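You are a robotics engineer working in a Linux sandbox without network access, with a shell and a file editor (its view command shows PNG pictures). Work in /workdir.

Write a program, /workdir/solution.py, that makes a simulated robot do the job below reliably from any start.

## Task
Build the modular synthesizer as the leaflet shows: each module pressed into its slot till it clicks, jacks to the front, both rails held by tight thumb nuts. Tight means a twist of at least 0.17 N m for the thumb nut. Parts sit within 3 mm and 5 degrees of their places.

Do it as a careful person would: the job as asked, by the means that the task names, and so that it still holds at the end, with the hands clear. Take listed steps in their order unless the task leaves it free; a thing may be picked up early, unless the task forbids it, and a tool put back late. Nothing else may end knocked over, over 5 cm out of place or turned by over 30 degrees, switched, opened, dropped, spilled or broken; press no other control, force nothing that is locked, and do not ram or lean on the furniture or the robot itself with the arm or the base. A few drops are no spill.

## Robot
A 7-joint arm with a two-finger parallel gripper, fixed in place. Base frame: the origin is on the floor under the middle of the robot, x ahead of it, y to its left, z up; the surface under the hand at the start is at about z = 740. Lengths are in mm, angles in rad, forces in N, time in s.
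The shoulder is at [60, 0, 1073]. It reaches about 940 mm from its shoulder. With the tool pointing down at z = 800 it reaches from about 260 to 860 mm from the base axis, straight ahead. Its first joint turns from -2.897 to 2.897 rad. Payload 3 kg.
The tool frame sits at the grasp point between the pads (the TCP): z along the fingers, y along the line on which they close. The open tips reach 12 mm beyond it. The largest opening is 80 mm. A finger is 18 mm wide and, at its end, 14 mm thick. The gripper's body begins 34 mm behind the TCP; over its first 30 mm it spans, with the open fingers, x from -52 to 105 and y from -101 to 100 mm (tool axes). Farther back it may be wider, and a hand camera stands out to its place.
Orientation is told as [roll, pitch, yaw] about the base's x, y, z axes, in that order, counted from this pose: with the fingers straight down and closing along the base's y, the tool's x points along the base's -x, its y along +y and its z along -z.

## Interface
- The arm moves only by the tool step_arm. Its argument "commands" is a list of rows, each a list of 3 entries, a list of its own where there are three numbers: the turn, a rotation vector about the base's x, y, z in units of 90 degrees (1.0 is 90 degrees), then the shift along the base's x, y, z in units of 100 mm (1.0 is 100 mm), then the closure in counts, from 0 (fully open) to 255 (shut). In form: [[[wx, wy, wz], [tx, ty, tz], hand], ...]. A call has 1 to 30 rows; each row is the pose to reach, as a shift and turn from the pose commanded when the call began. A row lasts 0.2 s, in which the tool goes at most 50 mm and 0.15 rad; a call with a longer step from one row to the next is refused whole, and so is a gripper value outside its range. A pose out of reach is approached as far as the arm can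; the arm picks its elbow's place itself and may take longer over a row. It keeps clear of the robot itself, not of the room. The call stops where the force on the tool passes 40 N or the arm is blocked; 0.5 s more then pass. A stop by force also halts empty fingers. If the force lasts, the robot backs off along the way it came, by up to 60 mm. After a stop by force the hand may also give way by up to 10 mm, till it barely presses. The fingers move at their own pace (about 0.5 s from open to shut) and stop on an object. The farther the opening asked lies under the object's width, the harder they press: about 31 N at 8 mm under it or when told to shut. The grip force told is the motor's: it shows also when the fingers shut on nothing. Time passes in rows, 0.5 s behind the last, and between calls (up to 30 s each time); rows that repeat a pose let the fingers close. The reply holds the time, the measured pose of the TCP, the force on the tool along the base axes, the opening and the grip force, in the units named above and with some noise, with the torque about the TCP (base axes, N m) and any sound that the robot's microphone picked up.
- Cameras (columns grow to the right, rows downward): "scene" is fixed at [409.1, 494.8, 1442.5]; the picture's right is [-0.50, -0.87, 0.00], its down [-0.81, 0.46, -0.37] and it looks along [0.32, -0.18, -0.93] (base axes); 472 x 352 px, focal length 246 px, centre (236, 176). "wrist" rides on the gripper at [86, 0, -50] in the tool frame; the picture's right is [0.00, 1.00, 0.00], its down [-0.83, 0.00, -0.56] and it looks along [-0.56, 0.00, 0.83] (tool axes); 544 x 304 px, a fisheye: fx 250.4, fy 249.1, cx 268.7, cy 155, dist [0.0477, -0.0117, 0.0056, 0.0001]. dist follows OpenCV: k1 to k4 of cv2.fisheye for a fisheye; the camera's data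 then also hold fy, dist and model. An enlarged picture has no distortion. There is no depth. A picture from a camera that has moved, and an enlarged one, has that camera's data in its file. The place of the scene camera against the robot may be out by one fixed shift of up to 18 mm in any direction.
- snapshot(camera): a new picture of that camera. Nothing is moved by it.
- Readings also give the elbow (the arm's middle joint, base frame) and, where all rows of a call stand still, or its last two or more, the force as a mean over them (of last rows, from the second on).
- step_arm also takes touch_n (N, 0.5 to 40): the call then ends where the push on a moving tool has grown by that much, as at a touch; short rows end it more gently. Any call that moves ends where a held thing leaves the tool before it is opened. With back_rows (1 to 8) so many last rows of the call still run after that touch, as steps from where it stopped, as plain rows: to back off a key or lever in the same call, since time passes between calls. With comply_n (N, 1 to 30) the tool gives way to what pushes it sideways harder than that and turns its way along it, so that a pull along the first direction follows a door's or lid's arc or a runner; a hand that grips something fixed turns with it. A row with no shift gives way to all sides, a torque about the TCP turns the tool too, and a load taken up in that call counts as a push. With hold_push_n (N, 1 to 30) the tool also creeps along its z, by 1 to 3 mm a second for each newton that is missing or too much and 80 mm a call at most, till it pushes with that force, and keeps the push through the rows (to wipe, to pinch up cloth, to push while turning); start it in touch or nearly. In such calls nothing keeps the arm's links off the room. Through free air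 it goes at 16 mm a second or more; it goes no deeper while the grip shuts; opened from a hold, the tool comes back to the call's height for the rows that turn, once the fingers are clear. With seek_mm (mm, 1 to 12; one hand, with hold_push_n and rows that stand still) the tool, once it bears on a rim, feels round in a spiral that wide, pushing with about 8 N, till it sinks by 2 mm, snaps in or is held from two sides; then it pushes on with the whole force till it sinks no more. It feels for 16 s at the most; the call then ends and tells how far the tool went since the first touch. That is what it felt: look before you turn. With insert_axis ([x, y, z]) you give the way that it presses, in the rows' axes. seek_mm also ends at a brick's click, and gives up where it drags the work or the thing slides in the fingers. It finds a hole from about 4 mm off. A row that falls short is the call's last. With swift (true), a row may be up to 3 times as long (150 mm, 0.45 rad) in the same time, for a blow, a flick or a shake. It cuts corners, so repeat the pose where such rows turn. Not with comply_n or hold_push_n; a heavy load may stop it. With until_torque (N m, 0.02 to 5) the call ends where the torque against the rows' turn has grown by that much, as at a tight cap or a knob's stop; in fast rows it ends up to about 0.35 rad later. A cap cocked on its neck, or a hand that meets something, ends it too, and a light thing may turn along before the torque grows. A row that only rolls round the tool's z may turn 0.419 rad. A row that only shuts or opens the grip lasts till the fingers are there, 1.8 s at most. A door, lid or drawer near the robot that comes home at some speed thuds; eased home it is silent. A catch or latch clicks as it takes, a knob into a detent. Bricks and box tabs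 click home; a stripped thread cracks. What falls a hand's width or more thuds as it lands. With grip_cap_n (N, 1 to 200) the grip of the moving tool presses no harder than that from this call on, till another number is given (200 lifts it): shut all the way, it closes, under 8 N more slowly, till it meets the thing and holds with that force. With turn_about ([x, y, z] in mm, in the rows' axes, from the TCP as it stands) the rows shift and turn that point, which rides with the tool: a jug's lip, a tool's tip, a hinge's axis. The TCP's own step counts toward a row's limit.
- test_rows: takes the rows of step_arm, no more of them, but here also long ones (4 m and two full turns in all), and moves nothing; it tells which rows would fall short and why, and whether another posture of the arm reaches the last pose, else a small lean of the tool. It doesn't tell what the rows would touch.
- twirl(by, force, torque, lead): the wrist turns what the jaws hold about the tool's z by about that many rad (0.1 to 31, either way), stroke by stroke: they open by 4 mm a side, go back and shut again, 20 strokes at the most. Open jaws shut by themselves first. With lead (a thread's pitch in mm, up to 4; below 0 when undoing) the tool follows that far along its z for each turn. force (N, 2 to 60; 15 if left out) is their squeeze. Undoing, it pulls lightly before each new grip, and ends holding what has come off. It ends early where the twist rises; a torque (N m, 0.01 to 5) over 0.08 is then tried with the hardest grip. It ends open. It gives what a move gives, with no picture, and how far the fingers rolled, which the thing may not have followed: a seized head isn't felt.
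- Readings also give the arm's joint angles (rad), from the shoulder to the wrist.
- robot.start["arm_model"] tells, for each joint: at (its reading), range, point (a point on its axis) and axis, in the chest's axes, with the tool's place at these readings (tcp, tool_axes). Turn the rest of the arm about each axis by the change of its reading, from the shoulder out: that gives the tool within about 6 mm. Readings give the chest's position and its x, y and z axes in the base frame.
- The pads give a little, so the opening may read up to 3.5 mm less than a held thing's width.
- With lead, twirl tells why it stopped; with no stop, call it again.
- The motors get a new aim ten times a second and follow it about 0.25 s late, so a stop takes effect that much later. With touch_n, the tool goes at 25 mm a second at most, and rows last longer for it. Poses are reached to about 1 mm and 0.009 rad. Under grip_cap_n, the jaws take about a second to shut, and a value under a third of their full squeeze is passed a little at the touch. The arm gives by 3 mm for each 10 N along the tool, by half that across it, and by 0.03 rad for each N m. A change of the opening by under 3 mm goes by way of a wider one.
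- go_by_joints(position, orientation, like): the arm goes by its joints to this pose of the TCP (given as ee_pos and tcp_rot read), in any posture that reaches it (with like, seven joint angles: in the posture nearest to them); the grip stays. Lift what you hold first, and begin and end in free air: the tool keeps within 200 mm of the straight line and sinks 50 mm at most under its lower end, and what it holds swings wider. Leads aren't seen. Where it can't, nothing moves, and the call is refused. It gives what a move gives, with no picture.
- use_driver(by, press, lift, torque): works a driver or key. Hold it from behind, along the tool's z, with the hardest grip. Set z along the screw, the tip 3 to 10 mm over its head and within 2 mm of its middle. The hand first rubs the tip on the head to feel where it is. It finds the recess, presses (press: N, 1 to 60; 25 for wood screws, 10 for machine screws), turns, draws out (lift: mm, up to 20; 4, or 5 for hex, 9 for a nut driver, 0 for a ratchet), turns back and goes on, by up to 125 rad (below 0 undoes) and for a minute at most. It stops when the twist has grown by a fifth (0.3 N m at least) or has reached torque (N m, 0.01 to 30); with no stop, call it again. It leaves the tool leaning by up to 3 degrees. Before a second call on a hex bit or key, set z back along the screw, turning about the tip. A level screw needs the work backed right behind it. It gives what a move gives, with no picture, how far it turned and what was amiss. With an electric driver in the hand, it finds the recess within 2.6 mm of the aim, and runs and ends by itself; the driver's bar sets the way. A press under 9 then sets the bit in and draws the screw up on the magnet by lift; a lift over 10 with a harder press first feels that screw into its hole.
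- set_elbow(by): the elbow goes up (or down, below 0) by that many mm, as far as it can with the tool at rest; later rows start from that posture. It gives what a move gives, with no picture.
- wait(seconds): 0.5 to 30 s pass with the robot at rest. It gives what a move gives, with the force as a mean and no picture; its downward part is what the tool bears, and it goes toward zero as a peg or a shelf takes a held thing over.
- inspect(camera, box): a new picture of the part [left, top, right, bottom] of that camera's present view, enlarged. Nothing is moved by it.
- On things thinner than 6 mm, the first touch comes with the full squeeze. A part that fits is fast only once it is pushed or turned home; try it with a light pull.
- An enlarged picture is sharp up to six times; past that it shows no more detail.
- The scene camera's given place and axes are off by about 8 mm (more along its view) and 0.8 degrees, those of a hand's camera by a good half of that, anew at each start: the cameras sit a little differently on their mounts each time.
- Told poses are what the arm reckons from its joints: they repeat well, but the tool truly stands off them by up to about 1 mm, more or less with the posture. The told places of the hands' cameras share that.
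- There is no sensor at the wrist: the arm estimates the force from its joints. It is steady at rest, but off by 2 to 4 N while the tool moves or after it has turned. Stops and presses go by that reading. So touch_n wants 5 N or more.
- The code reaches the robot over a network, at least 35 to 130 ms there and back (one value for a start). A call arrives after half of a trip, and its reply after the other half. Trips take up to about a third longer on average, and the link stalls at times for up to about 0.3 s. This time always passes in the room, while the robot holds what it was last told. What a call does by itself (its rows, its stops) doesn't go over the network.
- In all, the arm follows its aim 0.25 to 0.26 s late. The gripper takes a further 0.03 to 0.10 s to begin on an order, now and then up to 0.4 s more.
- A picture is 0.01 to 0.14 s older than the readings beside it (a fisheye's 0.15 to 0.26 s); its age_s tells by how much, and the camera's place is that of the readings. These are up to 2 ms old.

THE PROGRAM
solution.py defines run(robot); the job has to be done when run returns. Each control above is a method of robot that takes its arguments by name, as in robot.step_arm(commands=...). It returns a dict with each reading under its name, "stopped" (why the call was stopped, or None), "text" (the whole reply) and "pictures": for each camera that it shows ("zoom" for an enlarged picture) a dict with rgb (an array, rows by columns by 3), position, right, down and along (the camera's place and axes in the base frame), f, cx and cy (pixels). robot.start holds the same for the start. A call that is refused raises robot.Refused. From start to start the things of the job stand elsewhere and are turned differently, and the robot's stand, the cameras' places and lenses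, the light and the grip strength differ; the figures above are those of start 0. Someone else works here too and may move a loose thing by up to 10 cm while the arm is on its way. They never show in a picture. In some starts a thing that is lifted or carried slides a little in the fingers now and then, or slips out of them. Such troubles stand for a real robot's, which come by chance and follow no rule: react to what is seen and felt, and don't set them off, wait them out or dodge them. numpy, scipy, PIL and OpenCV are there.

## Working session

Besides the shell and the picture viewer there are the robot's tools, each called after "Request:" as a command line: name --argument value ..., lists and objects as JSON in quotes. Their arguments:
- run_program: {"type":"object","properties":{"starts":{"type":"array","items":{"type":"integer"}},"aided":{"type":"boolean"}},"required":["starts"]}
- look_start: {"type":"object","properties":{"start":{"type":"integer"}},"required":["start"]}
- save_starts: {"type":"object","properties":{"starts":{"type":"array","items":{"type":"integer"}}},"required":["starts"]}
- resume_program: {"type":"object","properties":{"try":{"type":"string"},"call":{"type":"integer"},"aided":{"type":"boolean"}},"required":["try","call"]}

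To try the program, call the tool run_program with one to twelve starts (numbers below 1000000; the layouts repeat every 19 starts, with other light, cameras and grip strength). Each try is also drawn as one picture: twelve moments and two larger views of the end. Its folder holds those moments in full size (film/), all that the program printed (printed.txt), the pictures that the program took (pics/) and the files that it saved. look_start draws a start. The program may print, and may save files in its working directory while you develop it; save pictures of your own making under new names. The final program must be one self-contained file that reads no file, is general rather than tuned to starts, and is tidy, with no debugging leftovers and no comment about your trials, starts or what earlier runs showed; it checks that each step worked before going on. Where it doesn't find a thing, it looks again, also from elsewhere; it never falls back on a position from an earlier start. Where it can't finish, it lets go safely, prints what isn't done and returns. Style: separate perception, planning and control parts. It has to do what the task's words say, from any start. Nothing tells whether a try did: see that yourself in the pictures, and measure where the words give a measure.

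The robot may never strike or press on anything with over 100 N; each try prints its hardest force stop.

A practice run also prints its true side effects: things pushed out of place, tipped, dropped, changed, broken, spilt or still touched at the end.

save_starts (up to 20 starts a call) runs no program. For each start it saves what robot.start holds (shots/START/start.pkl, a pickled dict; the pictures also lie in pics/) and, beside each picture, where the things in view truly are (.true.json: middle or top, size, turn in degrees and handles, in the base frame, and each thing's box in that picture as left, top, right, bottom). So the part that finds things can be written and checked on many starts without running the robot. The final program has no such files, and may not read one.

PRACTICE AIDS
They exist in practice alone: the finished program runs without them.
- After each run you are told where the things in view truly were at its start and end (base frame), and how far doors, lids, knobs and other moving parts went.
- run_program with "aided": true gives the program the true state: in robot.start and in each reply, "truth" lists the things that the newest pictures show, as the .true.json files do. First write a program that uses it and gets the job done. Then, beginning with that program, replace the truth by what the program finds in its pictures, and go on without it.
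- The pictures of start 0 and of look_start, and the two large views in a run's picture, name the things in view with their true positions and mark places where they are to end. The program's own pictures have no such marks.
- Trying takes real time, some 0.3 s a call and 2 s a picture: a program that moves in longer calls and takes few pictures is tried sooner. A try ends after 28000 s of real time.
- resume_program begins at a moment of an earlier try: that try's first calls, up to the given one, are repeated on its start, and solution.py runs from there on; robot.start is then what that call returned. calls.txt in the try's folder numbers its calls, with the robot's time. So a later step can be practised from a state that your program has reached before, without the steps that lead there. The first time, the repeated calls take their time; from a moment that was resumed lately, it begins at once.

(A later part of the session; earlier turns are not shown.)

```bash
cd /workdir && cat src/60_task.py
```

```text
# ======================================================================== the job

TIGHT_TORQUE = 0.22
TRIES_PER_STEP = 9


class Assembler:
    """Builds the synthesizer step by step, checking each step and mending what goes wrong."""

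    def __init__(self, robot):
        self.arm, self.bench = Arm(robot), Bench()
        self.held = self.hold = self.last_seen = None

    # ---------------------------------------------------------------- moving

    def go(self, goal):
        load = carry(inverse(self.hold), self.held.shape.solids.skin(4)) if self.held else None
        waypoints = route(self.arm.tool, goal, self.arm.gap, self.bench.things(), load)
        if waypoints is None:
            raise Setback("no clear way for the hand")
        self.arm.follow(waypoints, 25 if self.held else 45)

    def look_from(self, tools):
        """A picture from the first of the poses that is clear and in reach, as a list of one or none."""
        for tool in tools:
            if suits_wrist(tool) and hand_room(tool, self.arm.gap, self.bench.things()) > 12 and self.arm.can_reach(tool):
                self.go(tool)
                return [self.arm.look()]
        return []

    def look_at(self, target, distance, angles):
        """Pictures of the target at these yaws and pitches, or as near to them as the arm gets."""
        views = []
        for yaw, pitch in angles:
            views += self.look_from(lookout(self.arm.camera, target, distance + back, yaw, pitch - ease)
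                                    for ease in (0, 0.15, 0.3, 0.5) for back in (0, 40, 80))
        return views

    # ---------------------------------------------------------------- finding

    def survey(self):
        """Finds the case, calibrates the camera on the scene and takes stock of the parts."""
        arm, bench = self.arm, self.bench
        arm.set_fingers(80)
        for x, y in itertools.product((540, 400, 660), (80, -220, 380)):
            arm.follow([hand_pose((x, y, TABLE_HEIGHT + 320), lean=(0, 0.2))])
            case = find_case(arm.look(wide=True))
            if case and case.match > GOOD_MATCH:
                break
        else:
            raise Setback("the case is not to be seen")
        views = []
        for position, yaw, pitch in (((-90, 0, 256), 0, 0.25), ((-40, 255, 200), 0, 0.25), ((-50, 130, 176), -0.7, 0),
                                     ((-30, 0, 176), 0, -0.3), ((-50, -130, 176), 0.7, 0), ((-40, -255, 200), 0, 0.25)):
            views += self.look_from(case.frame @ pose(position - X * back, turn(Z * yaw) @ turn(Y * (pitch - back / 300)) @ DOWN)
                                    for back in (0, 25, 50, 90))
        mount, points = calibrate(views)
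        if mount is None:
            raise Setback("too little in view to calibrate the camera")
        arm.mount = mount
        case = refit(case, views, (), (20, 20, 20, 1e-5, 1e-5, 0.3), 10)
        case.frame, case.match = fit(CASE, case.frame, views, (), (20, 20, 20, 1e-5, 1e-5, 0.3), (8, 4, 2, 1))
        note("survey", diff(mount, np.eye(4)), diff(case.frame, np.eye(4)), case.match)  #DEV
        if case.match < GOOD_MATCH:
            raise Setback("the case is not where it seemed to be")
        bench.case, bench.leaflet = case, find_leaflet(points, case)
        for view in (views[1], views[-1], views[0]):
            bench.take_stock([view], FINDERS.values())

    def confirm(self, thing):
        """Looks closely at a loose thing and updates its pose; tells whether it is there."""
        bench, frame = self.bench, thing.frame
        flat = tilt(frame) < 0.01
        if thing.shape is RAIL:
            across = wrap(heading(frame) + np.pi / 2, np.pi)
            views = self.look_at(thing.middle + 45 * X * flat, 300, [(across, 0.3)] + [(across + 0.8, 0), (across - 0.8, 0)] * (not flat))
        else:
            views = self.look_at(thing.middle, 185, [(0, 0.1)] + [(0.9, 0), (-0.9, 0), (0, 0.5)] * (not flat))
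        if views and not any(bench.in_sight(thing, view) for view in views):
            views += self.look_at(thing.middle, 220, [(0, 0.6), (1.5, 0.2), (-1.3, 0.2)])
        if not views:
            return False
        others = bench.things(thing)
        seen = refit(thing, views, others, LEVEL if flat else ANY_WAY, 8)
        seen = level_if_near(seen, views, others, bench.rest_heights(thing))
        note("confirm", thing.name, seen.middle, diff(seen.frame, frame), seen.match, error(seen))  #DEV
        if seen.match < GOOD_MATCH or thing.name in MODULES and module_name(seen.frame, views, others) != thing.name:
            bench.forget(thing)
            bench.take_stock(views[:1], [FINDERS[thing.name]])
            return False
        thing.frame, thing.match = seen.frame, seen.match
        bench.take_stock(views, [])
        if thing.shape is RAIL:
            bench.track_case(views)
        return thing in bench.loose

    def searches(self, finder):
        """Looks ever more widely for the finder's kind of thing, pausing after each look."""
        bench = self.bench
        nearby = [] if self.last_seen is None else [np.r_[self.last_seen[:2], bench.floor + 25]]
        board = list(carry(bench.case.frame, grid((-10, -120), (265, -265, 0), [20])))
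        table = list(carry(bench.case.frame, [*grid([-290], (0, 260, -260), [0]), *grid((-120, 80), (470, -470), [0]),
                                               *grid([130], (300, -300, 0), [0])]))
        rounds = [(nearby, False), (nearby, True), (board, False), (table, False), (board, True)]
        for spots, fallen in rounds:
            for spot in sorted(spots, key=lambda spot: length(spot - nearby[0]) if nearby else 0):
                views = self.look_at(spot, 290, [(0, 0.4)] + [(0.9, 0.15), (0, -0.05), (-0.9, 0.15)] * fallen)
                if len(views) > fallen:
                    bench.take_stock(views, [finder], fallen)
                    yield True

    def find(self, name, near):
        """A loose thing of that name, freshly seen."""
        if self.arm.opening < 70:
            self.arm.set_fingers(80)
        searches = self.searches(FINDERS[name])
        for _ in range(60):
            known = [thing for thing in self.bench.loose if thing.name == name]
            if known:
                thing = min(known, key=lambda t: length(t.middle - near) + 500 * (tilt(t.frame) > 0.01) - 200 * t.match)
                if self.confirm(thing):
                    self.last_seen = thing.middle
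                    return thing
                self.bench.forget(thing)
                if self.last_seen is None:
                    self.last_seen = thing.middle
            elif not next(searches, False):
                break
        raise Setback(f"no {name} is to be seen")

    # ---------------------------------------------------------------- handling

    def plan(self, thing, goals):
        for grip, goal in itertools.islice(transfers(thing, goals, self.bench.things(thing)), 40):
            if self.arm.can_reach(grip.tool @ pose(-Z * 30), grip.tool, shifted(goal @ grip.hold, Z * 60), goal @ grip.hold):
                return grip, goal
        return None, None

    def take(self, thing, grip):
        arm = self.arm
        note("take", thing.name, hand_numbers(grip.tool), grip.opening, grip.cost)  #DEV
        arm.set_fingers(grip.opening, grip_cap_n=200)
        self.go(grip.tool @ pose(-Z * 30))
        arm.feel(grip.tool, 9)
        if length(arm.tool[:3, 3] - grip.tool[:3, 3]) > 3:
            self.bench.forget(thing)
            raise Setback(f"the fingers met something beside the {thing.name}")
        arm.settle(grip.tool, 0.4)
        self.bench.forget(thing)
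        self.hold = grip.hold @ pose((inverse(grip.tool) @ arm.tool)[:3, 3] * [1, 0, 1])
        arm.set_fingers(0)
        if abs(arm.gap - grip.width) > 3:
            raise Setback(f"the {thing.name} does not sit right between the fingers")
        self.held = thing

    def fetch(self, name, seat):
        """Takes up a thing so that it can go to the seat; gives the seat, turned as the thing will sit."""
        for _ in range(4):
            goal = self.bench.case.frame @ seat
            thing = self.find(name, goal[:3, 3])
            grip, goal = self.plan(thing, [self.bench.case.frame @ seat])
            if grip:
                self.take(thing, grip)
                return inverse(self.bench.case.frame) @ goal
            grip, goal = self.plan(thing, resting_places(thing, self.bench))
            if grip is None:
                self.bench.forget(thing)
                break
            self.take(thing, grip)
            self.set_down(goal)
        raise Setback(f"the hand cannot get at the {name}")

    def see_held(self):
        """Measures how the held thing sits in the fingers."""
        view = self.arm.look()
        self.held.frame = view.tool @ inverse(self.hold)
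        seen = refit_in_hand(self.held, view)
        note("held", seen.name, diff(seen.frame, self.held.frame), seen.match, error(seen))  #DEV
        if seen.match > 0.25:
            self.hold = inverse(seen.frame) @ view.tool
            self.held.frame = seen.frame
        return view

    def aim(self, goal):
        """The hand pose that brings the held thing to the goal."""
        return goal @ self.hold

    def height_over(self, goal):
        return (self.arm.tool @ inverse(self.hold))[2, 3] - goal[2, 3]

    def hover(self, seat, height):
        """Lines the held thing up over its seat, by sight; gives the seat in the base frame."""
        arm, bench = self.arm, self.bench
        self.go(shifted(self.aim(bench.case.frame @ seat), Z * (height + 6)))
        view = self.see_held()
        bench.loose.append(self.held)
        sideways = 0.01 if self.held.shape is RAIL else 1
        seen = bench.track_case([view], (1, sideways, 0.3, 1e-5, 1e-5, 0.004))
        bench.forget(self.held)
        goal = bench.case.frame @ seat
        arm.settle(shifted(self.aim(goal), Z * height))
        return goal

    def let_go(self, play, rise=35):
        self.arm.set_fingers(self.arm.gap + play)
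        self.held = None
        self.arm.follow([self.arm.tool @ pose(-Z * rise)], 12)

    def set_down(self, goal):
        thing = self.held
        self.go(shifted(self.aim(goal), Z * 15))
        self.see_held()
        self.arm.feel(shifted(self.aim(goal), Z * 0.5), 7)
        self.let_go(8)
        thing.frame, self.last_seen = goal, goal[:3, 3]
        self.bench.loose.append(thing)

    def recover(self):
        """Sets down what is held and brings the empty hand up into free air."""
        arm = self.arm
        if self.held:
            self.last_seen = arm.tool[:3, 3]
            with contextlib.suppress(Setback):
                arm.feel(shifted(arm.tool, Z * 2), 20)
                goal = next((place for place in resting_places(self.held, self.bench)
                             for place in place @ symmetries(self.held.shape) if suits_wrist(self.aim(place))
                             and hand_room(self.aim(place), arm.gap + 8, self.bench.things()) > -1
                             and arm.can_reach(self.aim(place))), None)
                if goal is None:
                    arm.feel(shifted(arm.tool, Z * (self.bench.floor - arm.tool[2, 3])), 7)
                else:
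                    self.set_down(goal)
            if self.held:
                self.held, self.last_seen = None, arm.tool[:3, 3]
        with contextlib.suppress(Setback):
            if arm.opening == 0:
                arm.set_fingers(arm.gap + 6)
            out = arm.tool @ pose(-Z * 20)
            arm.follow([out, shifted(out, Z * max(0, self.bench.floor + 150 - out[2, 3]))], 20)

    def sits(self, thing, goal, views, within):
        """Whether the pictures show the thing at the goal; it is then counted as fitted."""
        thing.frame = goal
        seen = refit(thing, views, self.bench.things(thing), (3, 3, 3, 0.03, 0.03, 0.03))
        off = inverse(goal) @ seen.frame
        note("sits", thing.name, diff(seen.frame, goal), seen.middle - thing.middle, seen.match, error(seen))  #DEV
        good = seen.match > 0.3 and length(seen.middle - thing.middle) < within and tilt(off) < 0.05
        self.bench.forget(thing)
        self.last_seen = None if good else goal[:3, 3]
        if good:
            self.bench.fitted.append(thing)
        return good

    # ---------------------------------------------------------------- the steps

    def fit_module(self, name):
        arm = self.arm
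        seat = self.fetch(name, seat_of_module(name))
        module, depth = self.held, SLOT_RIM - SLOT_FLOOR
        goal = self.hover(seat, depth + 3)
        arm.sounds.clear()
        for offset in ((0, 0), (0.9, 0), (-0.9, 0), (0, 1), (0, -1), (1.8, 0), (-1.8, 0)):
            target = self.aim(goal @ pose((*offset, 0)))
            arm.settle(shifted(target, Z * (depth + 3)))
            arm.feel(shifted(target, Z * 4), 8)
            if self.height_over(goal) < depth - 6:
                break
            note("RIM", offset, self.height_over(goal))  #DEV
            arm.nudge(Z * 4)
        else:
            raise Setback(f"the {name} module does not enter its slot")
        if self.height_over(goal) > 6:
            arm.feel(shifted(arm.tool, Z * (4 - self.height_over(goal))), 18)
        if self.height_over(goal) > 6:
            raise Setback(f"the {name} module sticks in its slot")
        arm.nudge(-Z * self.height_over(goal))
        pressed = 0
        while pressed < 10 and (pressed == 0 or not arm.sounds or arm.sounds[-1] == "pop"):
            arm.nudge(-Z * 3.5)
            pressed += 3.5
        arm.nudge(Z * (pressed - 0.5))
        self.let_go(5)
        clicked = arm.sounds and arm.sounds[-1] != "pop"
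        views = self.look_at(carry(goal, Z * 40), 175, [(heading(goal), 0)])
        if not self.sits(module, goal, views, 2.0) or not clicked:
            self.bench.forget(module)
            self.bench.loose.append(module)
            raise Setback(f"the {name} module has not clicked home")
        self.bench.track_case(views)

    def fit_rail(self, end):
        arm = self.arm
        seat = self.fetch("rail", seat_of_rail(end))
        rail, depth = self.held, STUD_TOP - CHEEK_TOP
        goal = self.hover(seat, depth + 3)
        for along in (0, 1.3, -1.3, 2.6, -2.6):
            target = self.aim(goal @ pose(X * along))
            arm.settle(shifted(target, Z * (depth + 3)))
            arm.feel(shifted(target, Z * 2), 7)
            if self.height_over(goal) < 7:
                break
            note("STUD", along, self.height_over(goal))  #DEV
            arm.nudge(Z * (depth + 4 - self.height_over(goal)))
            self.see_held()
        else:
            raise Setback("the rail does not go onto its studs")
        self.let_go(4.5)
        views = self.look_at(goal[:3, 3], 290, [(heading(self.bench.case.frame), 0.1)])
        if not self.sits(rail, goal, views, 2.5):
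            raise Setback("the rail does not lie on the case")
        self.bench.track_case(views)

    def fit_nut(self, end, side):
        arm = self.arm
        seat = self.fetch("nut", shifted(seat_of_nut(end, side), Z * THREAD_TRAVEL))
        nut, depth = self.held, STUD_TOP - seat[2, 3]
        goal = self.hover(seat, depth + 3)
        for offset in ((0, 0), (1.3, 0), (-1.3, 0), (0, 1.3), (0, -1.3)):
            target = shifted(self.aim(goal), (*offset, 0))
            arm.settle(shifted(target, Z * (depth + 3)))
            arm.feel(shifted(target, -Z * 0.5), 7)
            if self.height_over(goal) < 2:
                break
            note("NUTSTUD", offset, self.height_over(goal))  #DEV
            arm.nudge(Z * 5)
        else:
            raise Setback("the nut does not go onto its stud")
        self.let_go(8, 25)
        if not self.sits(nut, goal, [arm.look()], 2.5):
            raise Setback("the nut does not sit on its stud")

    def see_nut(self, nut, seat):
        """Measures the nut on its stud from above; gives how far it is over its seat."""
        view, others = self.arm.look(), self.bench.things(nut)
        fits = [fit(NUT, shifted(seat, Z * up), [view], others, (1, 1, 2, 1e-5, 1e-5, 1e-5)) for up in (0, 2, 4, 6)]
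        frame, match = max(fits, key=lambda result: result[1])
        note("nut", diff(frame, seat), match, error(Thing("nut", NUT, frame)))  #DEV
        if match < 0.3:
            raise Setback("the nut is not on its stud")
        nut.frame = frame
        return frame[2, 3] - seat[2, 3]

    def tighten_nut(self, end, side):
        arm, bench = self.arm, self.bench
        seat = bench.case.frame @ seat_of_nut(end, side)
        nut = min(bench.fitted, key=lambda thing: length(thing.frame[:3, 3] - seat[:3, 3]))
        opening, reach = NUT_WIDTH + 8, Z * (FINGERTIP + 2.5)
        low, high = turning_range(seat[:3, 3] + reach, opening, bench.things(nut))
        arm.set_fingers(opening, grip_cap_n=33)
        self.go(hand_pose(nut.frame[:3, 3] + reach + Z * 20, high))
        for _ in range(3):
            left = self.see_nut(nut, seat)
            around = hand_pose(nut.frame[:3, 3] + reach, high)
            if arm.feel(around, 9) and arm.tool[2, 3] > around[2, 3] + 2:
                raise Setback("the fingers met something beside the nut")
            arm.settle(around)
            lead = THREAD_PITCH * (high - low) / (2 * np.pi)
            for number in range(int(np.ceil((max(left, 0) + 0.5) / lead))):
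                arm.stroke(high - low, np.clip(left - number * lead, 0, lead))
                probe(arm, nut)  #DEV
            tight = arm.twist(1.0, TIGHT_TORQUE)
            probe(arm, nut)  #DEV
            arm.follow([shifted(arm.tool, Z * 20), hand_pose(arm.tool[:3, 3] + Z * 20, high)], 12)
            if self.see_nut(nut, seat) < 1.2 and tight:
                return
        raise Setback("the nut does not get tight")

    def steps(self):
        yield "finding the kit", self.survey
        for name in LEAFLET_ORDER:
            yield f"{name} module", functools.partial(self.fit_module, name)
        ends, sides = {1: "back", -1: "front"}, {1: "left", -1: "right"}
        for end in ends:
            yield f"{ends[end]} rail", functools.partial(self.fit_rail, end)
        for side, end in itertools.product(sides, ends):
            yield f"{ends[end]} {sides[side]} nut", functools.partial(self.fit_nut, end, side)
            yield f"tightening the {ends[end]} {sides[side]} nut", functools.partial(self.tighten_nut, end, side)

    def attempt(self, title, step):
        for _ in range(TRIES_PER_STEP):
            note("=====", title)  #DEV
            try:
                step()
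                return True
            except (Setback, self.arm.robot.Refused) as trouble:
                print(f"{title}: {trouble}")
                note("SETBACK", trouble)  #DEV
                if self.bench.case:
                    self.recover()
        return False


def run(robot):
    robot = spy(robot)  #DEV
    assembler = Assembler(robot)
    steps = list(assembler.steps())
    steps = resume(assembler, steps)  #DEV
    while steps and assembler.attempt(*steps[0]):
        steps.pop(0)
        checkpoint(assembler, steps)  #DEV
    if assembler.bench.case:
        assembler.recover()
    print("Not done: " + ", ".join(title for title, _ in steps) if steps else "The synthesizer is built.")
```

```bash
cd /workdir && cat src/30_vision.py src/34_bench.py dev/hooks.py dev/build.py dev/env.py dev/common.py
```

```text
# ======================================================================== perception

def sample(image, pixels):
    """The image's values at sub-pixel places."""
    flat = pixels.reshape(-1, 2).astype(np.float32)
    padded = np.resize(flat, (len(flat) // 1024 + 1, 1024, 2))
    values = cv2.remap(image, padded, None, cv2.INTER_LINEAR, borderMode=cv2.BORDER_REPLICATE)
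    return values.reshape(-1, image.shape[2])[:len(flat)].reshape(*pixels.shape[:-1], image.shape[2])


class View:
    """A picture of the wrist camera, with the pose and opening of the hand that took it."""

    DIRECTIONS = 12

    def __init__(self, picture, tool, gap, mount):
        self.rgb = np.ascontiguousarray(picture["rgb"], np.uint8)
        self.size = np.array(self.rgb.shape[1::-1])
        self.focal = np.array([picture["f"], picture.get("fy", picture["f"])], float)
        self.centre = np.array([picture["cx"], picture["cy"]]) - 0.5
        self.fisheye = picture.get("dist")
        axes = np.c_[picture["right"], picture["down"], picture["along"]]
        self.told = pose(picture["position"], turn(turn_vector(axes)))
        self.tool, self.gap = tool, gap
        self.set_mount(mount)
        shade = np.log(cv2.GaussianBlur(self.rgb.astype(np.float32), (0, 0), 0.7) + 20)
        self.slopes = [cv2.Scharr(shade, -1, *order) / 32 for order in ((1, 0), (0, 1))]
        self._nearness = None

    def set_mount(self, mount):
        self.frame = self.told @ mount
        self.eye = self.frame[:3, 3]

    def project(self, points):
        local = (points - self.eye) @ self.frame[:3, :3]
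        flat = local[..., :2] / np.maximum(local[..., 2:], 1.0)
        if self.fisheye is not None:
            radius = np.maximum(length(flat), 1e-9)
            angle = np.arctan(radius)
            flat = flat * (angle * np.polyval([*self.fisheye[::-1], 1], angle ** 2) / radius)[..., None]
        return flat * self.focal + self.centre

    def local_rays(self, pixels):
        flat = (np.reshape(pixels, (-1, 2)) - self.centre) / self.focal
        if self.fisheye is not None and len(flat):
            flat = cv2.fisheye.undistortPoints(flat[None], np.eye(3), np.array(self.fisheye, float))[0]
        return unit(np.c_[flat, np.ones(len(flat))]).reshape(*np.shape(pixels)[:-1], 3)

    def at_height(self, pixels, z):
        """Where the pixels' rays meet the level z."""
        rays = self.local_rays(pixels) @ self.frame[:3, :3].T
        return self.eye + rays * ((z - self.eye[2]) / np.minimum(rays[..., 2], -0.02))[..., None]

    def contains(self, pixels, border=3):
        return ((pixels > border) & (pixels < self.size - 1 - border)).all(-1)

    def sees(self, points, others=()):
        """Whether the points are in the picture, with no finger or other thing before them."""
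        seen = self.contains(self.project(points))
        screens = [(finger_solids(self.gap), self.tool, 0.7)] + [(o.shape.solids, o.frame, -0.7) for o in others]
        for solids, frame, grow in screens:
            back = inverse(frame)
            seen[seen] = ~solids.hide(carry(back, points[seen]), carry(back, self.eye), grow)
        return seen

    def edges_across(self, pixels, normals, reach):
        """Offsets and qualities of the picture's edges along each normal."""
        steps = np.arange(-reach - 1, reach + 2.0)
        places = pixels[:, None] + steps[:, None] * normals[:, None]
        slope_x, slope_y = (sample(slope, places) for slope in self.slopes)
        nx, ny = normals[:, :1, None], normals[:, 1:, None]
        across, along = length(slope_x * nx + slope_y * ny), length(slope_y * nx - slope_x * ny)
        before, middle, after = across[:, :-2], across[:, 1:-1], across[:, 2:]
        peak = (middle > before) & (middle >= after)
        offsets = steps[1:-1] + peak * 0.5 * (after - before) / np.maximum(2 * middle - before - after, 1e-6)
        contrast = np.maximum(middle - 1.5 * along[:, 1:-1] - 0.008, 0)
        return offsets, peak * contrast / (contrast + 0.04)

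    def nearness(self):
        """For each edge direction, a half-size map of how near such an edge is."""
        if self._nearness is None:
            slope_x, slope_y = self.slopes
            thin = cv2.Canny(*((slope * 2000).astype(np.int16) for slope in self.slopes), 25, 60, L2gradient=True) > 0
            angle = 0.5 * np.arctan2(2 * (slope_x * slope_y).sum(2), (slope_x ** 2 - slope_y ** 2).sum(2))
            layers = []
            for index in range(self.DIRECTIONS):
                alike = thin & (abs(wrap(angle + np.pi / 2 - index * np.pi / self.DIRECTIONS, np.pi)) < 0.27)
                far = cv2.distanceTransform((~alike).astype(np.uint8), cv2.DIST_L2, 3)[::2, ::2]
                near = np.exp(-0.5 * (np.minimum(far, 50) / (self.focal[0] / 110)) ** 2).astype(np.float32)
                layers.append(near - 0.7 * cv2.GaussianBlur(near, (0, 0), 10))
            self._nearness = np.array(layers)
        return self._nearness

    def edge_support(self, points, tangents):
        """How well picture edges back each edge sample; 0 outside the picture."""
        pixels = self.project(points)
        way = self.project(points + tangents) - pixels
        layer = np.rint(np.arctan2(way[..., 1], way[..., 0]) * self.DIRECTIONS / np.pi).astype(int) % self.DIRECTIONS
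        cell = np.rint(np.clip(pixels, 0, self.size - 2) / 2).astype(int)
        inside = self.contains(pixels)
        return self.nearness()[layer, cell[..., 1], cell[..., 0]] * inside, inside

    def segments(self, shortest):
        """Straight edges of the picture, as pairs of pixels."""
        shade = np.log(self.rgb + np.float32(20)) * 97 - 290
        found = [np.zeros((0, 2, 2))]
        for channel in (0, 2):
            lines = cv2.createLineSegmentDetector().detect(shade[..., channel].clip(0, 255).astype(np.uint8))[0]
            if lines is not None:
                found.append(lines.reshape(-1, 2, 2))
        found = np.vstack(found)
        return found[length(found[:, 1] - found[:, 0]) > shortest * self.focal[0]]


ANY_WAY = (20, 20, 20, 0.3, 0.3, 0.3)
LEVEL = (20, 20, 1.0, 1e-5, 1e-5, 0.3)


def edge_evidence(shape, frame, view, others, reach):
    """For each visible edge sample: its pixel shift per change of pose, and the picture edges near it."""
    samples = shape.outline(carry(inverse(frame), view.eye))
    points, tangents = carry(frame, samples[:, :3]), samples[:, 3:] @ frame[:3, :3].T
    seen = view.contains(view.project(points)) if others is None else view.sees(points, others)
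    seen &= length(np.cross(unit(points - view.eye), tangents)) > 0.25
    points, pixels = points[seen], view.project(points[seen])
    normals = unit(view.project(points + 0.1 * tangents[seen]) - pixels)[:, ::-1] * [1, -1]
    gain = np.stack([((view.project(points + 0.1 * axis) - pixels) * normals).sum(1) * 10 for axis in (X, Y, Z)], 1)
    return (np.c_[gain, np.cross(points - frame[:3, 3], gain)], *view.edges_across(pixels, normals, reach))


def fit(shape, frame, views, others=(), freedom=ANY_WAY, spreads=(4, 2, 1), least_seen=0.45):
    """Pulls a pose onto the pictures' edges; gives it with the share of its outline that is matched.

    freedom tells how far the pose may plausibly move along and about the base axes."""
    start, stiffness = frame, np.diag(1 / np.square(freedom))
    for spread in spreads:
        evidence = [edge_evidence(shape, frame, view, others, round(2.5 * spread + 1)) for view in views]
        gain, offsets, quality = (np.vstack(column) for column in zip(*evidence))
        if len(gain) < 12:
            return frame, 0.0
        drift = np.r_[frame[:3, 3] - start[:3, 3], turn_vector(frame[:3, :3] @ start[:3, :3].T)]
        change = np.zeros(6)
        for width in spread * np.geomspace(1, 0.55, 8):
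            weight = quality ** 2 * np.exp(-0.5 * ((offsets - (gain @ change)[:, None]) / width) ** 2)
            weight /= (weight.sum(1, keepdims=True) + 0.15) * (4 + width ** 2)
            change = np.linalg.solve(gain.T * weight.sum(1) @ gain + stiffness,
                                     gain.T @ (weight * offsets).sum(1) - stiffness @ drift)
        frame = pose(frame[:3, 3] + change[:3], turn(change[3:]) @ frame[:3, :3])
    slack = 0.8 + 0.2 * length(gain[:, :3])[:, None]
    matched = (quality * np.exp(-0.5 * ((offsets - (gain @ change)[:, None]) / slack) ** 2)).max(1)
    return frame, matched.sum() / max(len(matched), least_seen * len(shape.edges))


FINDERS = {"rail": find_rails, "nut": find_nuts, **dict.fromkeys(LEAFLET_ORDER, find_modules)}


def refit(thing, views, others, freedom=ANY_WAY, slack=0.0):
    """The thing's pose and match in new pictures, if it has shifted by up to slack on the level."""
    starts = [thing.frame]
    if slack:
        steps = np.arange(-slack, slack + 1, 2)
        starts += likeliest(thing.shape, np.array([shifted(thing.frame, s) for s in grid(steps, steps, [0])]), views, 2)
    fits = [fit(thing.shape, start, views, others, freedom) for start in starts]
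    return Thing(thing.name, thing.shape, *max(fits, key=lambda result: result[1]))


def refit_in_hand(thing, view):
    """The held thing's pose, allowing for a slide and a swing between the pads."""
    shape, steps = thing.shape, np.arange(-10, 10.1, 1.0)
    slides = grid([0] if shape is RAIL else steps, [0], steps)
    moves = np.array([pose(slide, swing) for swing in turn(np.outer(np.arange(-0.3, 0.31, 0.03), Y)) for slide in slides])
    starts = [thing.frame] + likeliest(shape, view.tool @ moves @ inverse(view.tool) @ thing.frame, [view], 2)
    freedom = (0.5, 0.01, 2, 0.05, 0.003, 0.01) if shape is RAIL else (3, 3, 3, 0.05, 0.05, 0.1)
    fits = [fit(shape, start, [view], (), freedom, (6, 3, 1.5)) for start in starts]
    best = max(fits, key=lambda result: result[1])
    return Thing(thing.name, shape, *(best if best[1] > fits[0][1] + 0.03 else fits[0]))


class Bench:
    """What is known of the things on the table."""

    def __init__(self):
        self.case = self.leaflet = None
        self.loose, self.fitted = [], []

    @property
    def floor(self):
        return self.case.frame[2, 3]

    def things(self, *without):
        if self.case is None:
            return []
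        fixed = [Thing("board", BOARD, self.case.frame), self.case, self.leaflet]
        return [thing for thing in fixed + self.fitted + self.loose if thing and thing not in without]

    def forget(self, thing):
        for group in (self.loose, self.fitted):
            if thing in group:
                group.remove(thing)

    def rest_heights(self, thing):
        lift = RAIL_THICKNESS / 2 if thing.shape is RAIL else 0
        return [self.floor + lift + z for z in (0, -BOARD_THICKNESS, RAIL_REST)]

    def is_plausible(self, thing):
        """Whether the thing rests on something without being inside anything."""
        return -3 < room_for(carry(thing.frame, thing.shape.solids.skin(4)), self.things(thing)) < 4

    def in_sight(self, thing, view):
        points = carry(thing.frame, thing.shape.sketch[:, :3])
        return length(thing.middle - view.eye) < 400 and view.sees(points, self.things(thing)).mean() > 0.7

    def track_case(self, views, freedom=(1, 1, 0.3, 1e-5, 1e-5, 0.004)):
        """Follows the case's small shifts between its blocks; tells whether it was seen."""
        frame, match = fit(CASE, self.case.frame, views, self.things(self.case), freedom, least_seen=0.05)
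        note("case", diff(frame, self.case.frame), match)  #DEV
        if match > 0.3:
            self.case.frame = frame
        return match > 0.3

    def take_stock(self, views, finders, fallen=False):
        """Forgets loose things that have left their places, and adds those that the finders see."""
        finders = list(finders)
        for thing in list(self.loose):
            showing = [view for view in views if self.in_sight(thing, view)]
            if showing:
                seen = refit(thing, showing, self.things(thing), (3, 3, 1, 0.01, 0.01, 0.05))
                if seen.match < GOOD_MATCH or length(seen.middle - thing.middle) > 3:
                    note("gone", thing.name, thing.middle, seen.match, seen.middle)  #DEV
                    self.forget(thing)
                    finders.append(FINDERS[thing.name])
        for finder in (find_modules, find_rails, find_nuts):
            for thing in finder(views, self.floor, self.things(), fallen) if finder in finders else []:
                twins = [t for t in self.things() if t.name == thing.name and finder is find_modules]
                note("found", thing.name, thing.middle, tilt(thing.frame), thing.match, self.is_plausible(thing))  #DEV
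                if self.is_plausible(thing) and all(t in self.loose and t.match < thing.match for t in twins):
                    self.loose = [t for t in self.loose if t not in twins] + [thing]


# ---- development hooks
import pickle,os,time
np.set_printoptions(suppress=True,precision=2,linewidth=200)
_S=dict(calls=0,truth=[],t=0)
def diff(a,b): return np.r_[a[:3,3]-b[:3,3],np.degrees(turn_vector(a[:3,:3]@b[:3,:3].T))]
def note(*a):
    with open('log.txt','a') as f: print(_S['calls'],'t%.0f'%_S['t'],*[round(float(x),2) if isinstance(x,(float,np.floating)) else x for x in a],file=f)
def logged(r):
    _S['t']=r['time_s']
    extra=[l for l in r['text'].split('\n') if l.split(':')[0] not in('time_s','ee_pos','tcp_rot','contact_force','ft_torque','finger_gap','grasp_force','joint angles','elbow','chest position','chest axes','pictures','mean force',"joints allow a turn about the tool's z of")]
    note('   .',r['ee_pos'],r['tcp_rot'],'F',r.get('mean force',r['contact_force']),'Tz',r['ft_torque'][2],'g',r['finger_gap'],r['grasp_force'],*extra)
def _true(t):
    key={'nut':'thumb','rail':'clamp'}.get(t.name,t.name)
    return min([x for x in _S['truth'] if x['name'].startswith(key)],key=lambda x:length(t.middle-x['centre']),default=None)
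def error(t):
    x=_true(t)
    return '' if x is None else f"| err {t.middle-x['centre']} yaw {x['yaw']} tilt {x['tilt']}"
def keep(picture,arm):
    p=dict(picture); p.pop('rgb')
    pickle.dump(dict(pic=p,tool=arm.tool,gap=arm.gap,mount=arm.mount,truth=_S['truth'],state=_state(_S['A'])),open('v%03d.pkl'%_S['calls'],'wb'))
def probe(arm,nut):
    if _S['truth'] and os.path.exists('/workdir/dev/PROBE') or _S['truth'] and PROBE:
        arm.robot.snapshot(camera='wrist'); note('probe',error(nut))
class spy:
    def __init__(s,r): s.r=r; s.start=r.start; s.Refused=r.Refused
    def __getattr__(s,n):
        def f(**k):
            _S['calls']+=1; r=getattr(s.r,n)(**k)
            if r.get('pictures'): _S['truth']=r.get('truth',[])
            if n=='test_rows' and 'short' in r['text']: note('   unreachable',r['text'][:150])
            return r
        return f
def _state(A):
    b=A.bench; L=lambda ts:[(t.name,t.frame.round(5).tolist(),float(t.match)) for t in ts if t]
    return dict(mount=A.arm.mount.round(6).tolist(),case=L([b.case]),leaflet=L([b.leaflet]),loose=L(b.loose),fitted=L(b.fitted),left=_S.get('left'),last=None if A.last_seen is None else list(map(float,A.last_seen)))
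def bench_from(st):
    b=Bench(); SH=dict(MODULES,rail=RAIL,nut=NUT,case=CASE,leaflet=LEAFLET); L=lambda k:[Thing(n,SH[n],np.array(f),m) for n,f,m in st[k]]
    b.case=(L('case')+[None])[0]; b.leaflet=(L('leaflet')+[None])[0]; b.loose=L('loose'); b.fitted=L('fitted'); return b
def checkpoint(A,steps):
    _S['left']=len(steps)
    if STOP_AT and len(steps)<=STOP_AT: steps.clear()
def resume(A,steps):
    _S['A']=A; _S['left']=len(steps)
    if STATE:
        A.bench=bench_from(STATE); A.arm.mount=np.array(STATE['mount']); A.last_seen=STATE['last'] and np.array(STATE['last']); _S['left']=STATE['left']
        return steps[len(steps)-STATE['left']:]
    return steps
# build.py [final] [stop=N] [probe=1] [state=runs/x/vNNN.pkl] [extra=file]
import sys,glob,pickle
o=dict(a.split('=') for a in sys.argv[1:] if '=' in a)
s=''.join(open(f).read() for f in sorted(glob.glob('/workdir/src/*.py')))
if 'final' in sys.argv: s=''.join(l for l in s.splitlines(True) if '#DEV' not in l)
else:
    st=pickle.load(open(o['state'],'rb'))['state'] if 'state' in o else None
    s+=open('/workdir/dev/hooks.py').read()+f"STOP_AT={o.get('stop',0)}\nPROBE={o.get('probe',0)}\nSTATE={st!r}\n"
    if st: s+=f"_S['calls']={int(o['state'].split('/v')[-1][:-4])}\n"; s=s.replace('robot.start["pictures"]["wrist"]','robot.snapshot(camera="wrist")["pictures"]["wrist"]').replace('self.robot, self.reading = robot, robot.start','self.robot, self.reading = robot, robot.wait(seconds=0.5)')
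    if 'extra' in o: s+=open(o['extra']).read()
compile(s,'solution.py','exec'); open('/workdir/solution.py','w').write(s); print(len(s.splitlines()),'lines')
import glob
for f in sorted(glob.glob('/workdir/src/*.py'))+['/workdir/dev/common.py']: exec(compile(open(f).read(),f,'exec'))
REF=pickle.load(open('/workdir/dev/refined.pkl','rb'))[1]
import pickle,glob,sys,time,os
np.set_printoptions(suppress=True,precision=2,linewidth=170)
def toolof(r): return pose(r['ee_pos'],Rotation.from_euler('xyz',r['tcp_rot']).as_matrix()@np.diag([-1.,1,-1]))
def loadview(f,mount=np.eye(4)):
    r=pickle.load(open(f,'rb')); P=r['pictures']; p=P.get('zoom') or P['wrist']; q=r.get('pose',r)
    v=View(p,toolof(q),min(q['finger_gap'],80),mount); v.truth=r.get('truth',[]); v.name=f.split('start')[-1][:-4]; v.pic=p; return v
def draw(view,items,sc=2,others=()):
    im=cv2.resize((255*(view.rgb[...,::-1]/255.)**.7).astype(np.uint8),None,fx=sc,fy=sc,interpolation=cv2.INTER_CUBIC)
    for it in items:
        shape,frame=it[:2]
        P=carry(frame,shape.outline(carry(inverse(frame),view.eye))[:,:3])
        if len(it)<3: P=P[view.sees(P,others)]
        for u in (view.project(P)+.5)*sc-.5:
            if abs(u).max()<5000: cv2.circle(im,tuple(np.rint(u*8).astype(int)),6,(0,255,0),-1,cv2.LINE_8,3)
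    im=im[::-1,::-1].copy(); cv2.putText(im,getattr(view,'name',''),(2,12),0,.45,(0,255,255)); return im
def montage(ims,cols,out='/tmp/a.png'):
    H=max(i.shape[0] for i in ims);W=max(i.shape[1] for i in ims)
    M=np.zeros(((len(ims)+cols-1)//cols*H,cols*W,3),np.uint8)
    for k,i in enumerate(ims): M[k//cols*H:k//cols*H+i.shape[0],k%cols*W:k%cols*W+i.shape[1]]=i
    cv2.imwrite(out,M)
def trueframe(t):
    c=np.array(t['centre'],float); n=t['name']
    if 'rail' in n: return pose(c,turn(Z*np.radians(t['yaw'])))
    return pose([c[0],c[1],t['foot_top_z'][0]],turn(Z*np.radians(t['yaw']+90)))
def diff(a,b): return np.r_[a[:3,3]-b[:3,3],np.degrees(turn_vector(a[:3,:3]@b[:3,:3].T))]
```

```bash
cd /workdir && cat src/32_search.py
```

```text
def matched_rays(views):
    """Features seen in two views each: the views' numbers and the two rays in the camera's frame."""
    detector = cv2.SIFT_create(1500, contrastThreshold=0.02, enable_precise_upscale=True)
    features = {}
    for number, view in enumerate(views):
        keys, marks = detector.detectAndCompute(view.rgb, None)
        if len(keys) > 2:
            features[number] = view.local_rays([key.pt for key in keys]), np.sqrt(marks / marks.sum(1, keepdims=True))
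    numbers, rays = [], []
    for first, second in itertools.combinations(features, 2):
        for best, next_best in cv2.BFMatcher().knnMatch(features[first][1], features[second][1], 2):
            if best.distance < 0.75 * next_best.distance:
                numbers.append((first, second))
                rays.append((features[first][0][best.queryIdx], features[second][0][best.trainIdx]))
    return np.array(numbers, int).reshape(-1, 2), np.reshape(rays, (-1, 2, 3))


def pads_in_camera(views):
    """Where the point between the open pads lies in the camera's frame."""
    gap, edges = np.median([view.gap for view in views]), []
    for side in SIDES:
        inner, seam, outer = (side * (gap / 2 + depth) for depth in (0.5, 9, 14.05))
        edges += [line((x, inner, z), (x, seam, z), 1) for x, z in ((-9, -5.4), (9, -5.4), (9, 9.3))]
        edges += [line((9, seam, -5), (9, seam, 9), 1), line((9, outer, -3.4), (9, outer, 7.3), 2)]
    pads = Shape(Solids([box(1, 1, (99, 100))]), np.vstack(edges))
    shifts = grid(*[np.arange(-12, 12.1, 1)] * 3)
    support = sum(view.edge_support(carry(view.tool, pads.edges[::2, :3] + shifts[:, None]),
                                    pads.edges[::2, 3:] @ view.tool[:3, :3].T)[0].sum(1) for view in views)
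    start = pose(shifts[support.argmax()])
    fits = [fit(pads, view.tool @ start, [view], None, (2, 2, 2, 1e-4, 1e-4, 1e-4), (2, 1))[0] for view in views]
    return np.median([carry(inverse(view.frame), frame[:3, 3]) for view, frame in zip(views, fits)], 0)


def calibrate(views):
    """Finds how the camera sits on its mount; gives that and the scene points that showed it."""
    numbers, rays = matched_rays(views)
    tools = np.array([view.tool for view in views])
    in_tool = np.array([inverse(view.tool) @ view.told for view in views])
    tcp = np.mean([inverse(camera)[:3, 3] for camera in in_tool], 0)
    doubts = np.repeat([(5, 0.01)] + [(0.5, 0.001)] * len(views), 3, axis=1)

    def errors(guess):
        """The mount's error, then that of the arm's told pose in each view."""
        return np.array([pose(row[:3], turn(row[3:])) for row in guess.reshape(-1, 6) * doubts])

    def cross(guess):
        mount, *slips = errors(guess)
        cameras = (tools @ slips @ in_tool @ mount)[numbers]
        eyes, ways = cameras[..., :3, 3], (cameras[..., :3, :3] @ rays[..., None])[..., 0]
        normal, points = np.cross(ways[:, 0], ways[:, 1]), meeting_point(eyes, ways)
        depths = ((points[:, None] - eyes) * ways).sum(2)
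        miss = ((eyes[:, 1] - eyes[:, 0]) * unit(normal)).sum(1) / length(depths) * 400
        return miss, points, (depths.min(1) > 120) & (depths.max(1) < 700) & (length(normal) > 0.12)

    def solve(guess, scale, pads=None):
        def residuals(trial):
            pinned = [] if pads is None else 10 * (carry(errors(trial)[0], pads) - tcp)
            miss = cross(trial)[0] / scale
            return np.r_[np.sign(miss) * scale * np.sqrt(np.log1p(miss ** 2)), trial, pinned]
        guess = least_squares(residuals, guess, max_nfev=12).x
        for view in views:
            view.set_mount(errors(guess)[0])
        return guess

    guess = np.zeros(doubts.size)
    miss, _, sound = cross(guess)
    numbers, rays = numbers[sound & (abs(miss) < 14)], rays[sound & (abs(miss) < 14)]
    if len(numbers) < 40:
        return None, None
    guess = solve(guess, 2)
    for scale in (1, 0.6):
        guess = solve(guess, scale, pads_in_camera(views))
    miss, points, _ = cross(guess)
    return errors(guess)[0], points[abs(miss) < 1.5]


def find_leaflet(points, case):
    """The leaflet's page as a slab, from the scene points that stand up behind the case."""
    local = carry(inverse(case.frame), points)
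    local = local[(local[:, 0] > 100) & (local[:, 0] < 400) & (local[:, 2] > 15)]
    terms, best = np.c_[np.ones(len(local)), local[:, 1:]], np.zeros(len(local), bool)
    picks = np.random.default_rng(0).integers(0, len(local), (200, 3)) if len(local) else []
    for three in picks:
        on_page = abs(terms @ np.linalg.lstsq(terms[three], local[three, 0])[0] - local[:, 0]) < 4
        best = max(best, on_page, key=np.sum)
    if best.sum() < 25:
        return None
    foot, skew, lean = np.linalg.lstsq(terms[best], local[best, 0])[0]
    middle = np.mean(np.percentile(local[best, 1], (1, 99)))
    behind, across = unit(np.array([1, -skew, -lean])), unit(np.array([skew, 1, 0]))
    page = pose((foot + skew * middle, middle, 0), np.c_[behind, across, np.cross(behind, across)])
    return Thing("leaflet", LEAFLET, case.frame @ page)


def level_lines(views, z):
    """The pictures' straight edges, taken to lie at the height z."""
    return np.vstack([view.at_height(view.segments(0.06), z) for view in views])


def spatial_lines(views, floor):
    """The pictures' straight edges, each placed in space where the other pictures back it best."""
    heights = grid(*[floor + np.arange(-12, 120, 4)] * 2)
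    shares = np.linspace(0.05, 0.95, 8)[:, None]
    found = [np.zeros((0, 2, 3))]
    for view in views:
        for segment in view.segments(0.09):
            ends = view.at_height(segment[None], heights)
            way = (ends[:, 1] - ends[:, 0])[:, None]
            points = ends[:, :1] + shares * way
            support = sum(other.edge_support(points, unit(way))[0].mean(1).clip(0) ** 2
                          for other in views if other is not view)
            if support.max() > 0.5:
                found.append(ends[[(support + 0.05 * (heights[:, 0] == heights[:, 1])).argmax()]])
    return np.vstack(found)


def poses_along(shape, lines, rolls):
    """All poses that lay one of the shape's long edges on one of the lines."""
    half = shape.long_edges[0][0]
    spans = length(lines[:, 1] - lines[:, 0])
    lines = lines[(spans > 0.35 * half) & (spans < 2 * half + 15)]
    _, distinct = np.unique(np.rint(np.sort(lines, 1).reshape(-1, 6) / 6), axis=0, return_index=True)
    frames = [np.zeros((0, 4, 4))]
    for start, end in lines[distinct]:
        along = unit(end - start)
        across = unit(np.cross(Z, along))
        rotations = np.c_[along, across, np.cross(along, across)] @ turn(np.outer(rolls, X))
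        slack = max(half - length(end - start) / 2, 0)
        slides = np.linspace(-slack, slack, int(slack / 2) + 1)
        anchors = np.array([(x, y, z) for _, y, z in shape.long_edges for x in slides])
        batch = np.tile(np.eye(4), (len(rotations), len(anchors), 1, 1))
        batch[..., :3, :3] = rotations[:, None]
        batch[..., :3, 3] = (start + end) / 2 - anchors @ rotations.transpose(0, 2, 1)
        frames.append(batch.reshape(-1, 4, 4))
    return np.vstack(frames)


def likeliest(shape, frames, views, count):
    """The distinct poses whose sketch the pictures back best."""
    def support(frames, sketch):
        axes = frames[:, :3, :3].transpose(0, 2, 1).astype(np.float32)
        points, tangents = sketch[:, :3] @ axes + frames[:, None, :3, 3], sketch[:, 3:] @ axes
        backing, inside = np.sum([np.mean(view.edge_support(points, tangents), 2) for view in views], 0)
        return backing / (inside + 0.5)

    if not len(frames):
        return []
    for sketch, kept in ((shape.sketch[::3], 20000), (shape.sketch, 4000)):
        scores = np.concatenate([support(batch, sketch) for batch in np.array_split(frames, len(frames) // 5000 + 1)])
        frames = frames[np.argsort(-scores)[:kept]]
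    chosen = []
    while len(frames) and len(chosen) < count:
        chosen.append(frames[0])
        alike = (length(frames[:, :3, 3] - frames[0, :3, 3]) < 9) & (frames[:, :3, 2] @ frames[0, :3, 2] > 0.9)
        frames = frames[~alike]
    return chosen


def distinct(things, apart):
    """The best matched of the things, with none nearer to another than apart."""
    kept = []
    for thing in sorted(things, key=lambda t: -t.match):
        if all(length(thing.middle - other.middle) > apart for other in kept):
            kept.append(thing)
    return kept


def colour_at(points, views, others=()):
    """The logarithm of the middle colour that the views show at the points."""
    colours = np.vstack([sample(view.rgb, view.project(points))[view.sees(points, others)] for view in views])
    return np.log(np.median(colours, 0) + 8.0) if len(colours) else np.full(3, np.nan)


def find_case(view):
    """The empty case in a first, uncalibrated picture, its front toward the robot."""
    found = []
    for error in (-10, 0, 10):
        lines = level_lines([view], TABLE_HEIGHT + BOARD_THICKNESS + CHEEK_TOP + error)
        lines = lines[length(lines[:, 0] - view.eye) < 700]
        for frame in likeliest(CASE, poses_along(CASE, lines, [0]), [view], 4):
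            frame = frame @ HALF_TURN if frame[:2, 0] @ frame[:2, 3] < 0 else frame
            found.append(Thing("case", CASE, *fit(CASE, frame, [view], (), (20, 20, 10, 1e-5, 1e-5, 0.3))))
    whole = [case for case in found if view.sees(carry(case.frame, CASE.sketch[:, :3])).mean() > 0.6]
    return max(whole, key=lambda case: case.match, default=None)


PANEL_HUES = {"oscillator": (1.0, -0.06), "filter": (0.17, -0.99), "envelope": (-0.6, 0.8), "delay": (-0.83, -0.55)}
GOOD_MATCH = 0.42


def module_name(frame, views, others):
    """Which module it is, by the colours of its panel and knob; None if they fit no module."""
    others = [*others, Thing("module", ANY_MODULE, frame)]
    spots = grid((-62, -56, -28, -22, 22, 27, 45, 62), (-15, -8, 0, 8, 15), [PANEL_TOP])
    panel = colour_at(carry(frame, spots), views, others)
    knob = colour_at(carry(frame, grid((-7, -4, -1), (-5, 0, 5), [KNOB_TOP])), views, others)
    hue, knob_lighter = panel[::2] - panel[1], knob.mean() - panel.mean()
    if knob_lighter > 0.3 and length(hue) < 0.4:
        return "noise"
    if length(hue) > 0.18:
        return max(PANEL_HUES, key=lambda name: hue @ PANEL_HUES[name])
    return "output" if knob_lighter < -0.3 else None


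def is_brass(colours):
    red, green, blue = np.moveaxis(colours, -1, 0)
    return ((red + green) / 2 - blue > 0.3) & (red - green > -0.3) & (red - green < 0.45) & (green - blue > red - green)


def level_if_near(thing, views, others, heights):
    """The thing fitted again as lying flat, if it nearly does so at one of the heights."""
    frame = thing.frame
    if tilt(frame) > 0.1 or min(abs(frame[2, 3] - z) for z in heights) > 4:
        return thing
    z = min(heights, key=lambda z: abs(frame[2, 3] - z))
    flat = pose([*frame[:2, 3], z], turn(Z * heading(frame)))
    flat = Thing(thing.name, thing.shape, *fit(thing.shape, flat, views, others, LEVEL, (2, 1)))
    return flat if flat.match > thing.match - 0.05 else thing


def clear_of(frames, shape, others):
    """The poses whose middle is not inside another thing."""
    middles = frames[:, :3] @ [*(shape.solids.low + shape.solids.high) / 2, 1]
    free = np.ones(len(frames), bool)
    for other in others:
        local = carry(inverse(other.frame), middles)
        near = ((local > other.shape.solids.low - 2) & (local < other.shape.solids.high + 2)).all(1)
        free[near] &= other.shape.solids.distance(local[near]) > 2
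    return frames[free]


def find_modules(views, floor, others, fallen=False):
    """Modules that stand on the board; with fallen, those in any attitude."""
    lines = spatial_lines(views, floor) if fallen else level_lines(views, floor + PANEL_TOP)
    frames = poses_along(ANY_MODULE, lines, np.radians(np.arange(-100, 101, 10)) if fallen else [0])
    found = []
    for frame in likeliest(ANY_MODULE, clear_of(np.vstack([frames, frames @ HALF_TURN]), ANY_MODULE, others), views, 24):
        fits = [fit(ANY_MODULE, way, views, others, ANY_WAY if fallen else LEVEL) for way in (frame, frame @ HALF_TURN)]
        frame, match = max(fits, key=lambda result: result[1])
        name = module_name(frame, views, others) if match > GOOD_MATCH - 0.05 else None
        if name:
            found += [Thing(name, MODULES[name], *fit(MODULES[name], way, views, others, ANY_WAY, (2, 1)))
                      for way in (frame, frame @ HALF_TURN)]
    return [level_if_near(module, views, others, [floor]) for module in distinct(found, 28) if module.match > GOOD_MATCH]


def find_rails(views, floor, others, fallen=False):
    """Rails that lie on their rests; with fallen, those in any attitude."""
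    lines = spatial_lines(views, floor) if fallen else level_lines(views, floor + RAIL_REST + RAIL_THICKNESS)
    frames = poses_along(RAIL, lines, np.radians(np.arange(-90, 91, 22.5)) if fallen else [0])
    found = []
    for frame in likeliest(RAIL, clear_of(frames, RAIL, others), views, 30):
        found.append(Thing("rail", RAIL, *fit(RAIL, frame, views, others, ANY_WAY if fallen else LEVEL)))
    if fallen:
        found += [Thing("rail", RAIL, *fit(RAIL, rail.frame @ pose(rotation=turn(X * roll)), views, others))
                  for rail in distinct(found, 10)[:6] for roll in np.radians((45, 90, 135))]
    rails = []
    for rail in distinct(found, 10):
        if rail.frame[2, 2] < 0:
            rail.frame = rail.frame @ pose(rotation=turn(X * np.pi))
        alone = all(length(carry(inverse(other.frame), rail.middle) / (280, 12, 12)) > 1 for other in rails)
        if alone and rail.match > GOOD_MATCH + 0.1:
            rails.append(rail)
    return [level_if_near(rail, views, others, [floor + RAIL_REST + RAIL_THICKNESS / 2]) for rail in rails]


def find_nuts(views, floor, others, fallen=False):
    """Nuts that lie flat on the board; with fallen, those at any height and in any attitude."""
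    heights = floor + (np.arange(-4, 90, 3) if fallen else np.array([NUT_HEIGHT - 1]))
    masks = [is_brass(np.log(cv2.blur(view.rgb, (5, 5)) + 8.0)).astype(np.float32) for view in views]
    masks = [cv2.blur(mask, (15, 15))[..., None] for mask in masks]
    spots = np.vstack([view.at_height(np.argwhere(mask[::3, ::3, 0] > 0.45)[:, None, ::-1] * 3.0, heights).reshape(-1, 3)
                       for view, mask in zip(views, masks)])
    votes = np.array([(sample(mask, view.project(spots))[:, 0] > 0.35) & view.contains(view.project(spots))
                      & (length(spots - view.eye) < 450) for view, mask in zip(views, masks)])
    spots = spots[votes.sum(0) > fallen]
    spots = spots[np.unique(np.rint(spots / 2.5) @ (1e8, 1e4, 1), return_index=True)[1]]
    leans = [np.zeros(3)] + [turn(Z * way) @ X * lean for lean in ((0.5, 1.0, np.pi / 2) if fallen else ())
                             for way in np.arange(0, 6.2, np.pi / 6)]
    found = []
    for rotation in turn(leans):
        frames = np.tile(pose(rotation=rotation), (len(spots), 1, 1))
        frames[:, :3, 3] = spots - rotation[:, 2] * (NUT_HEIGHT - 1)
        for frame in likeliest(NUT, clear_of(frames, NUT, others), views, 12 if rotation[2, 2] == 1 else 3):
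            nut = Thing("nut", NUT, *fit(NUT, frame, views, others, ANY_WAY if fallen else LEVEL))
            if nut.match > GOOD_MATCH + 0.1:
                found.append(nut)
    return [level_if_near(nut, views, others, [floor, floor - BOARD_THICKNESS]) for nut in distinct(found, 18)]
```

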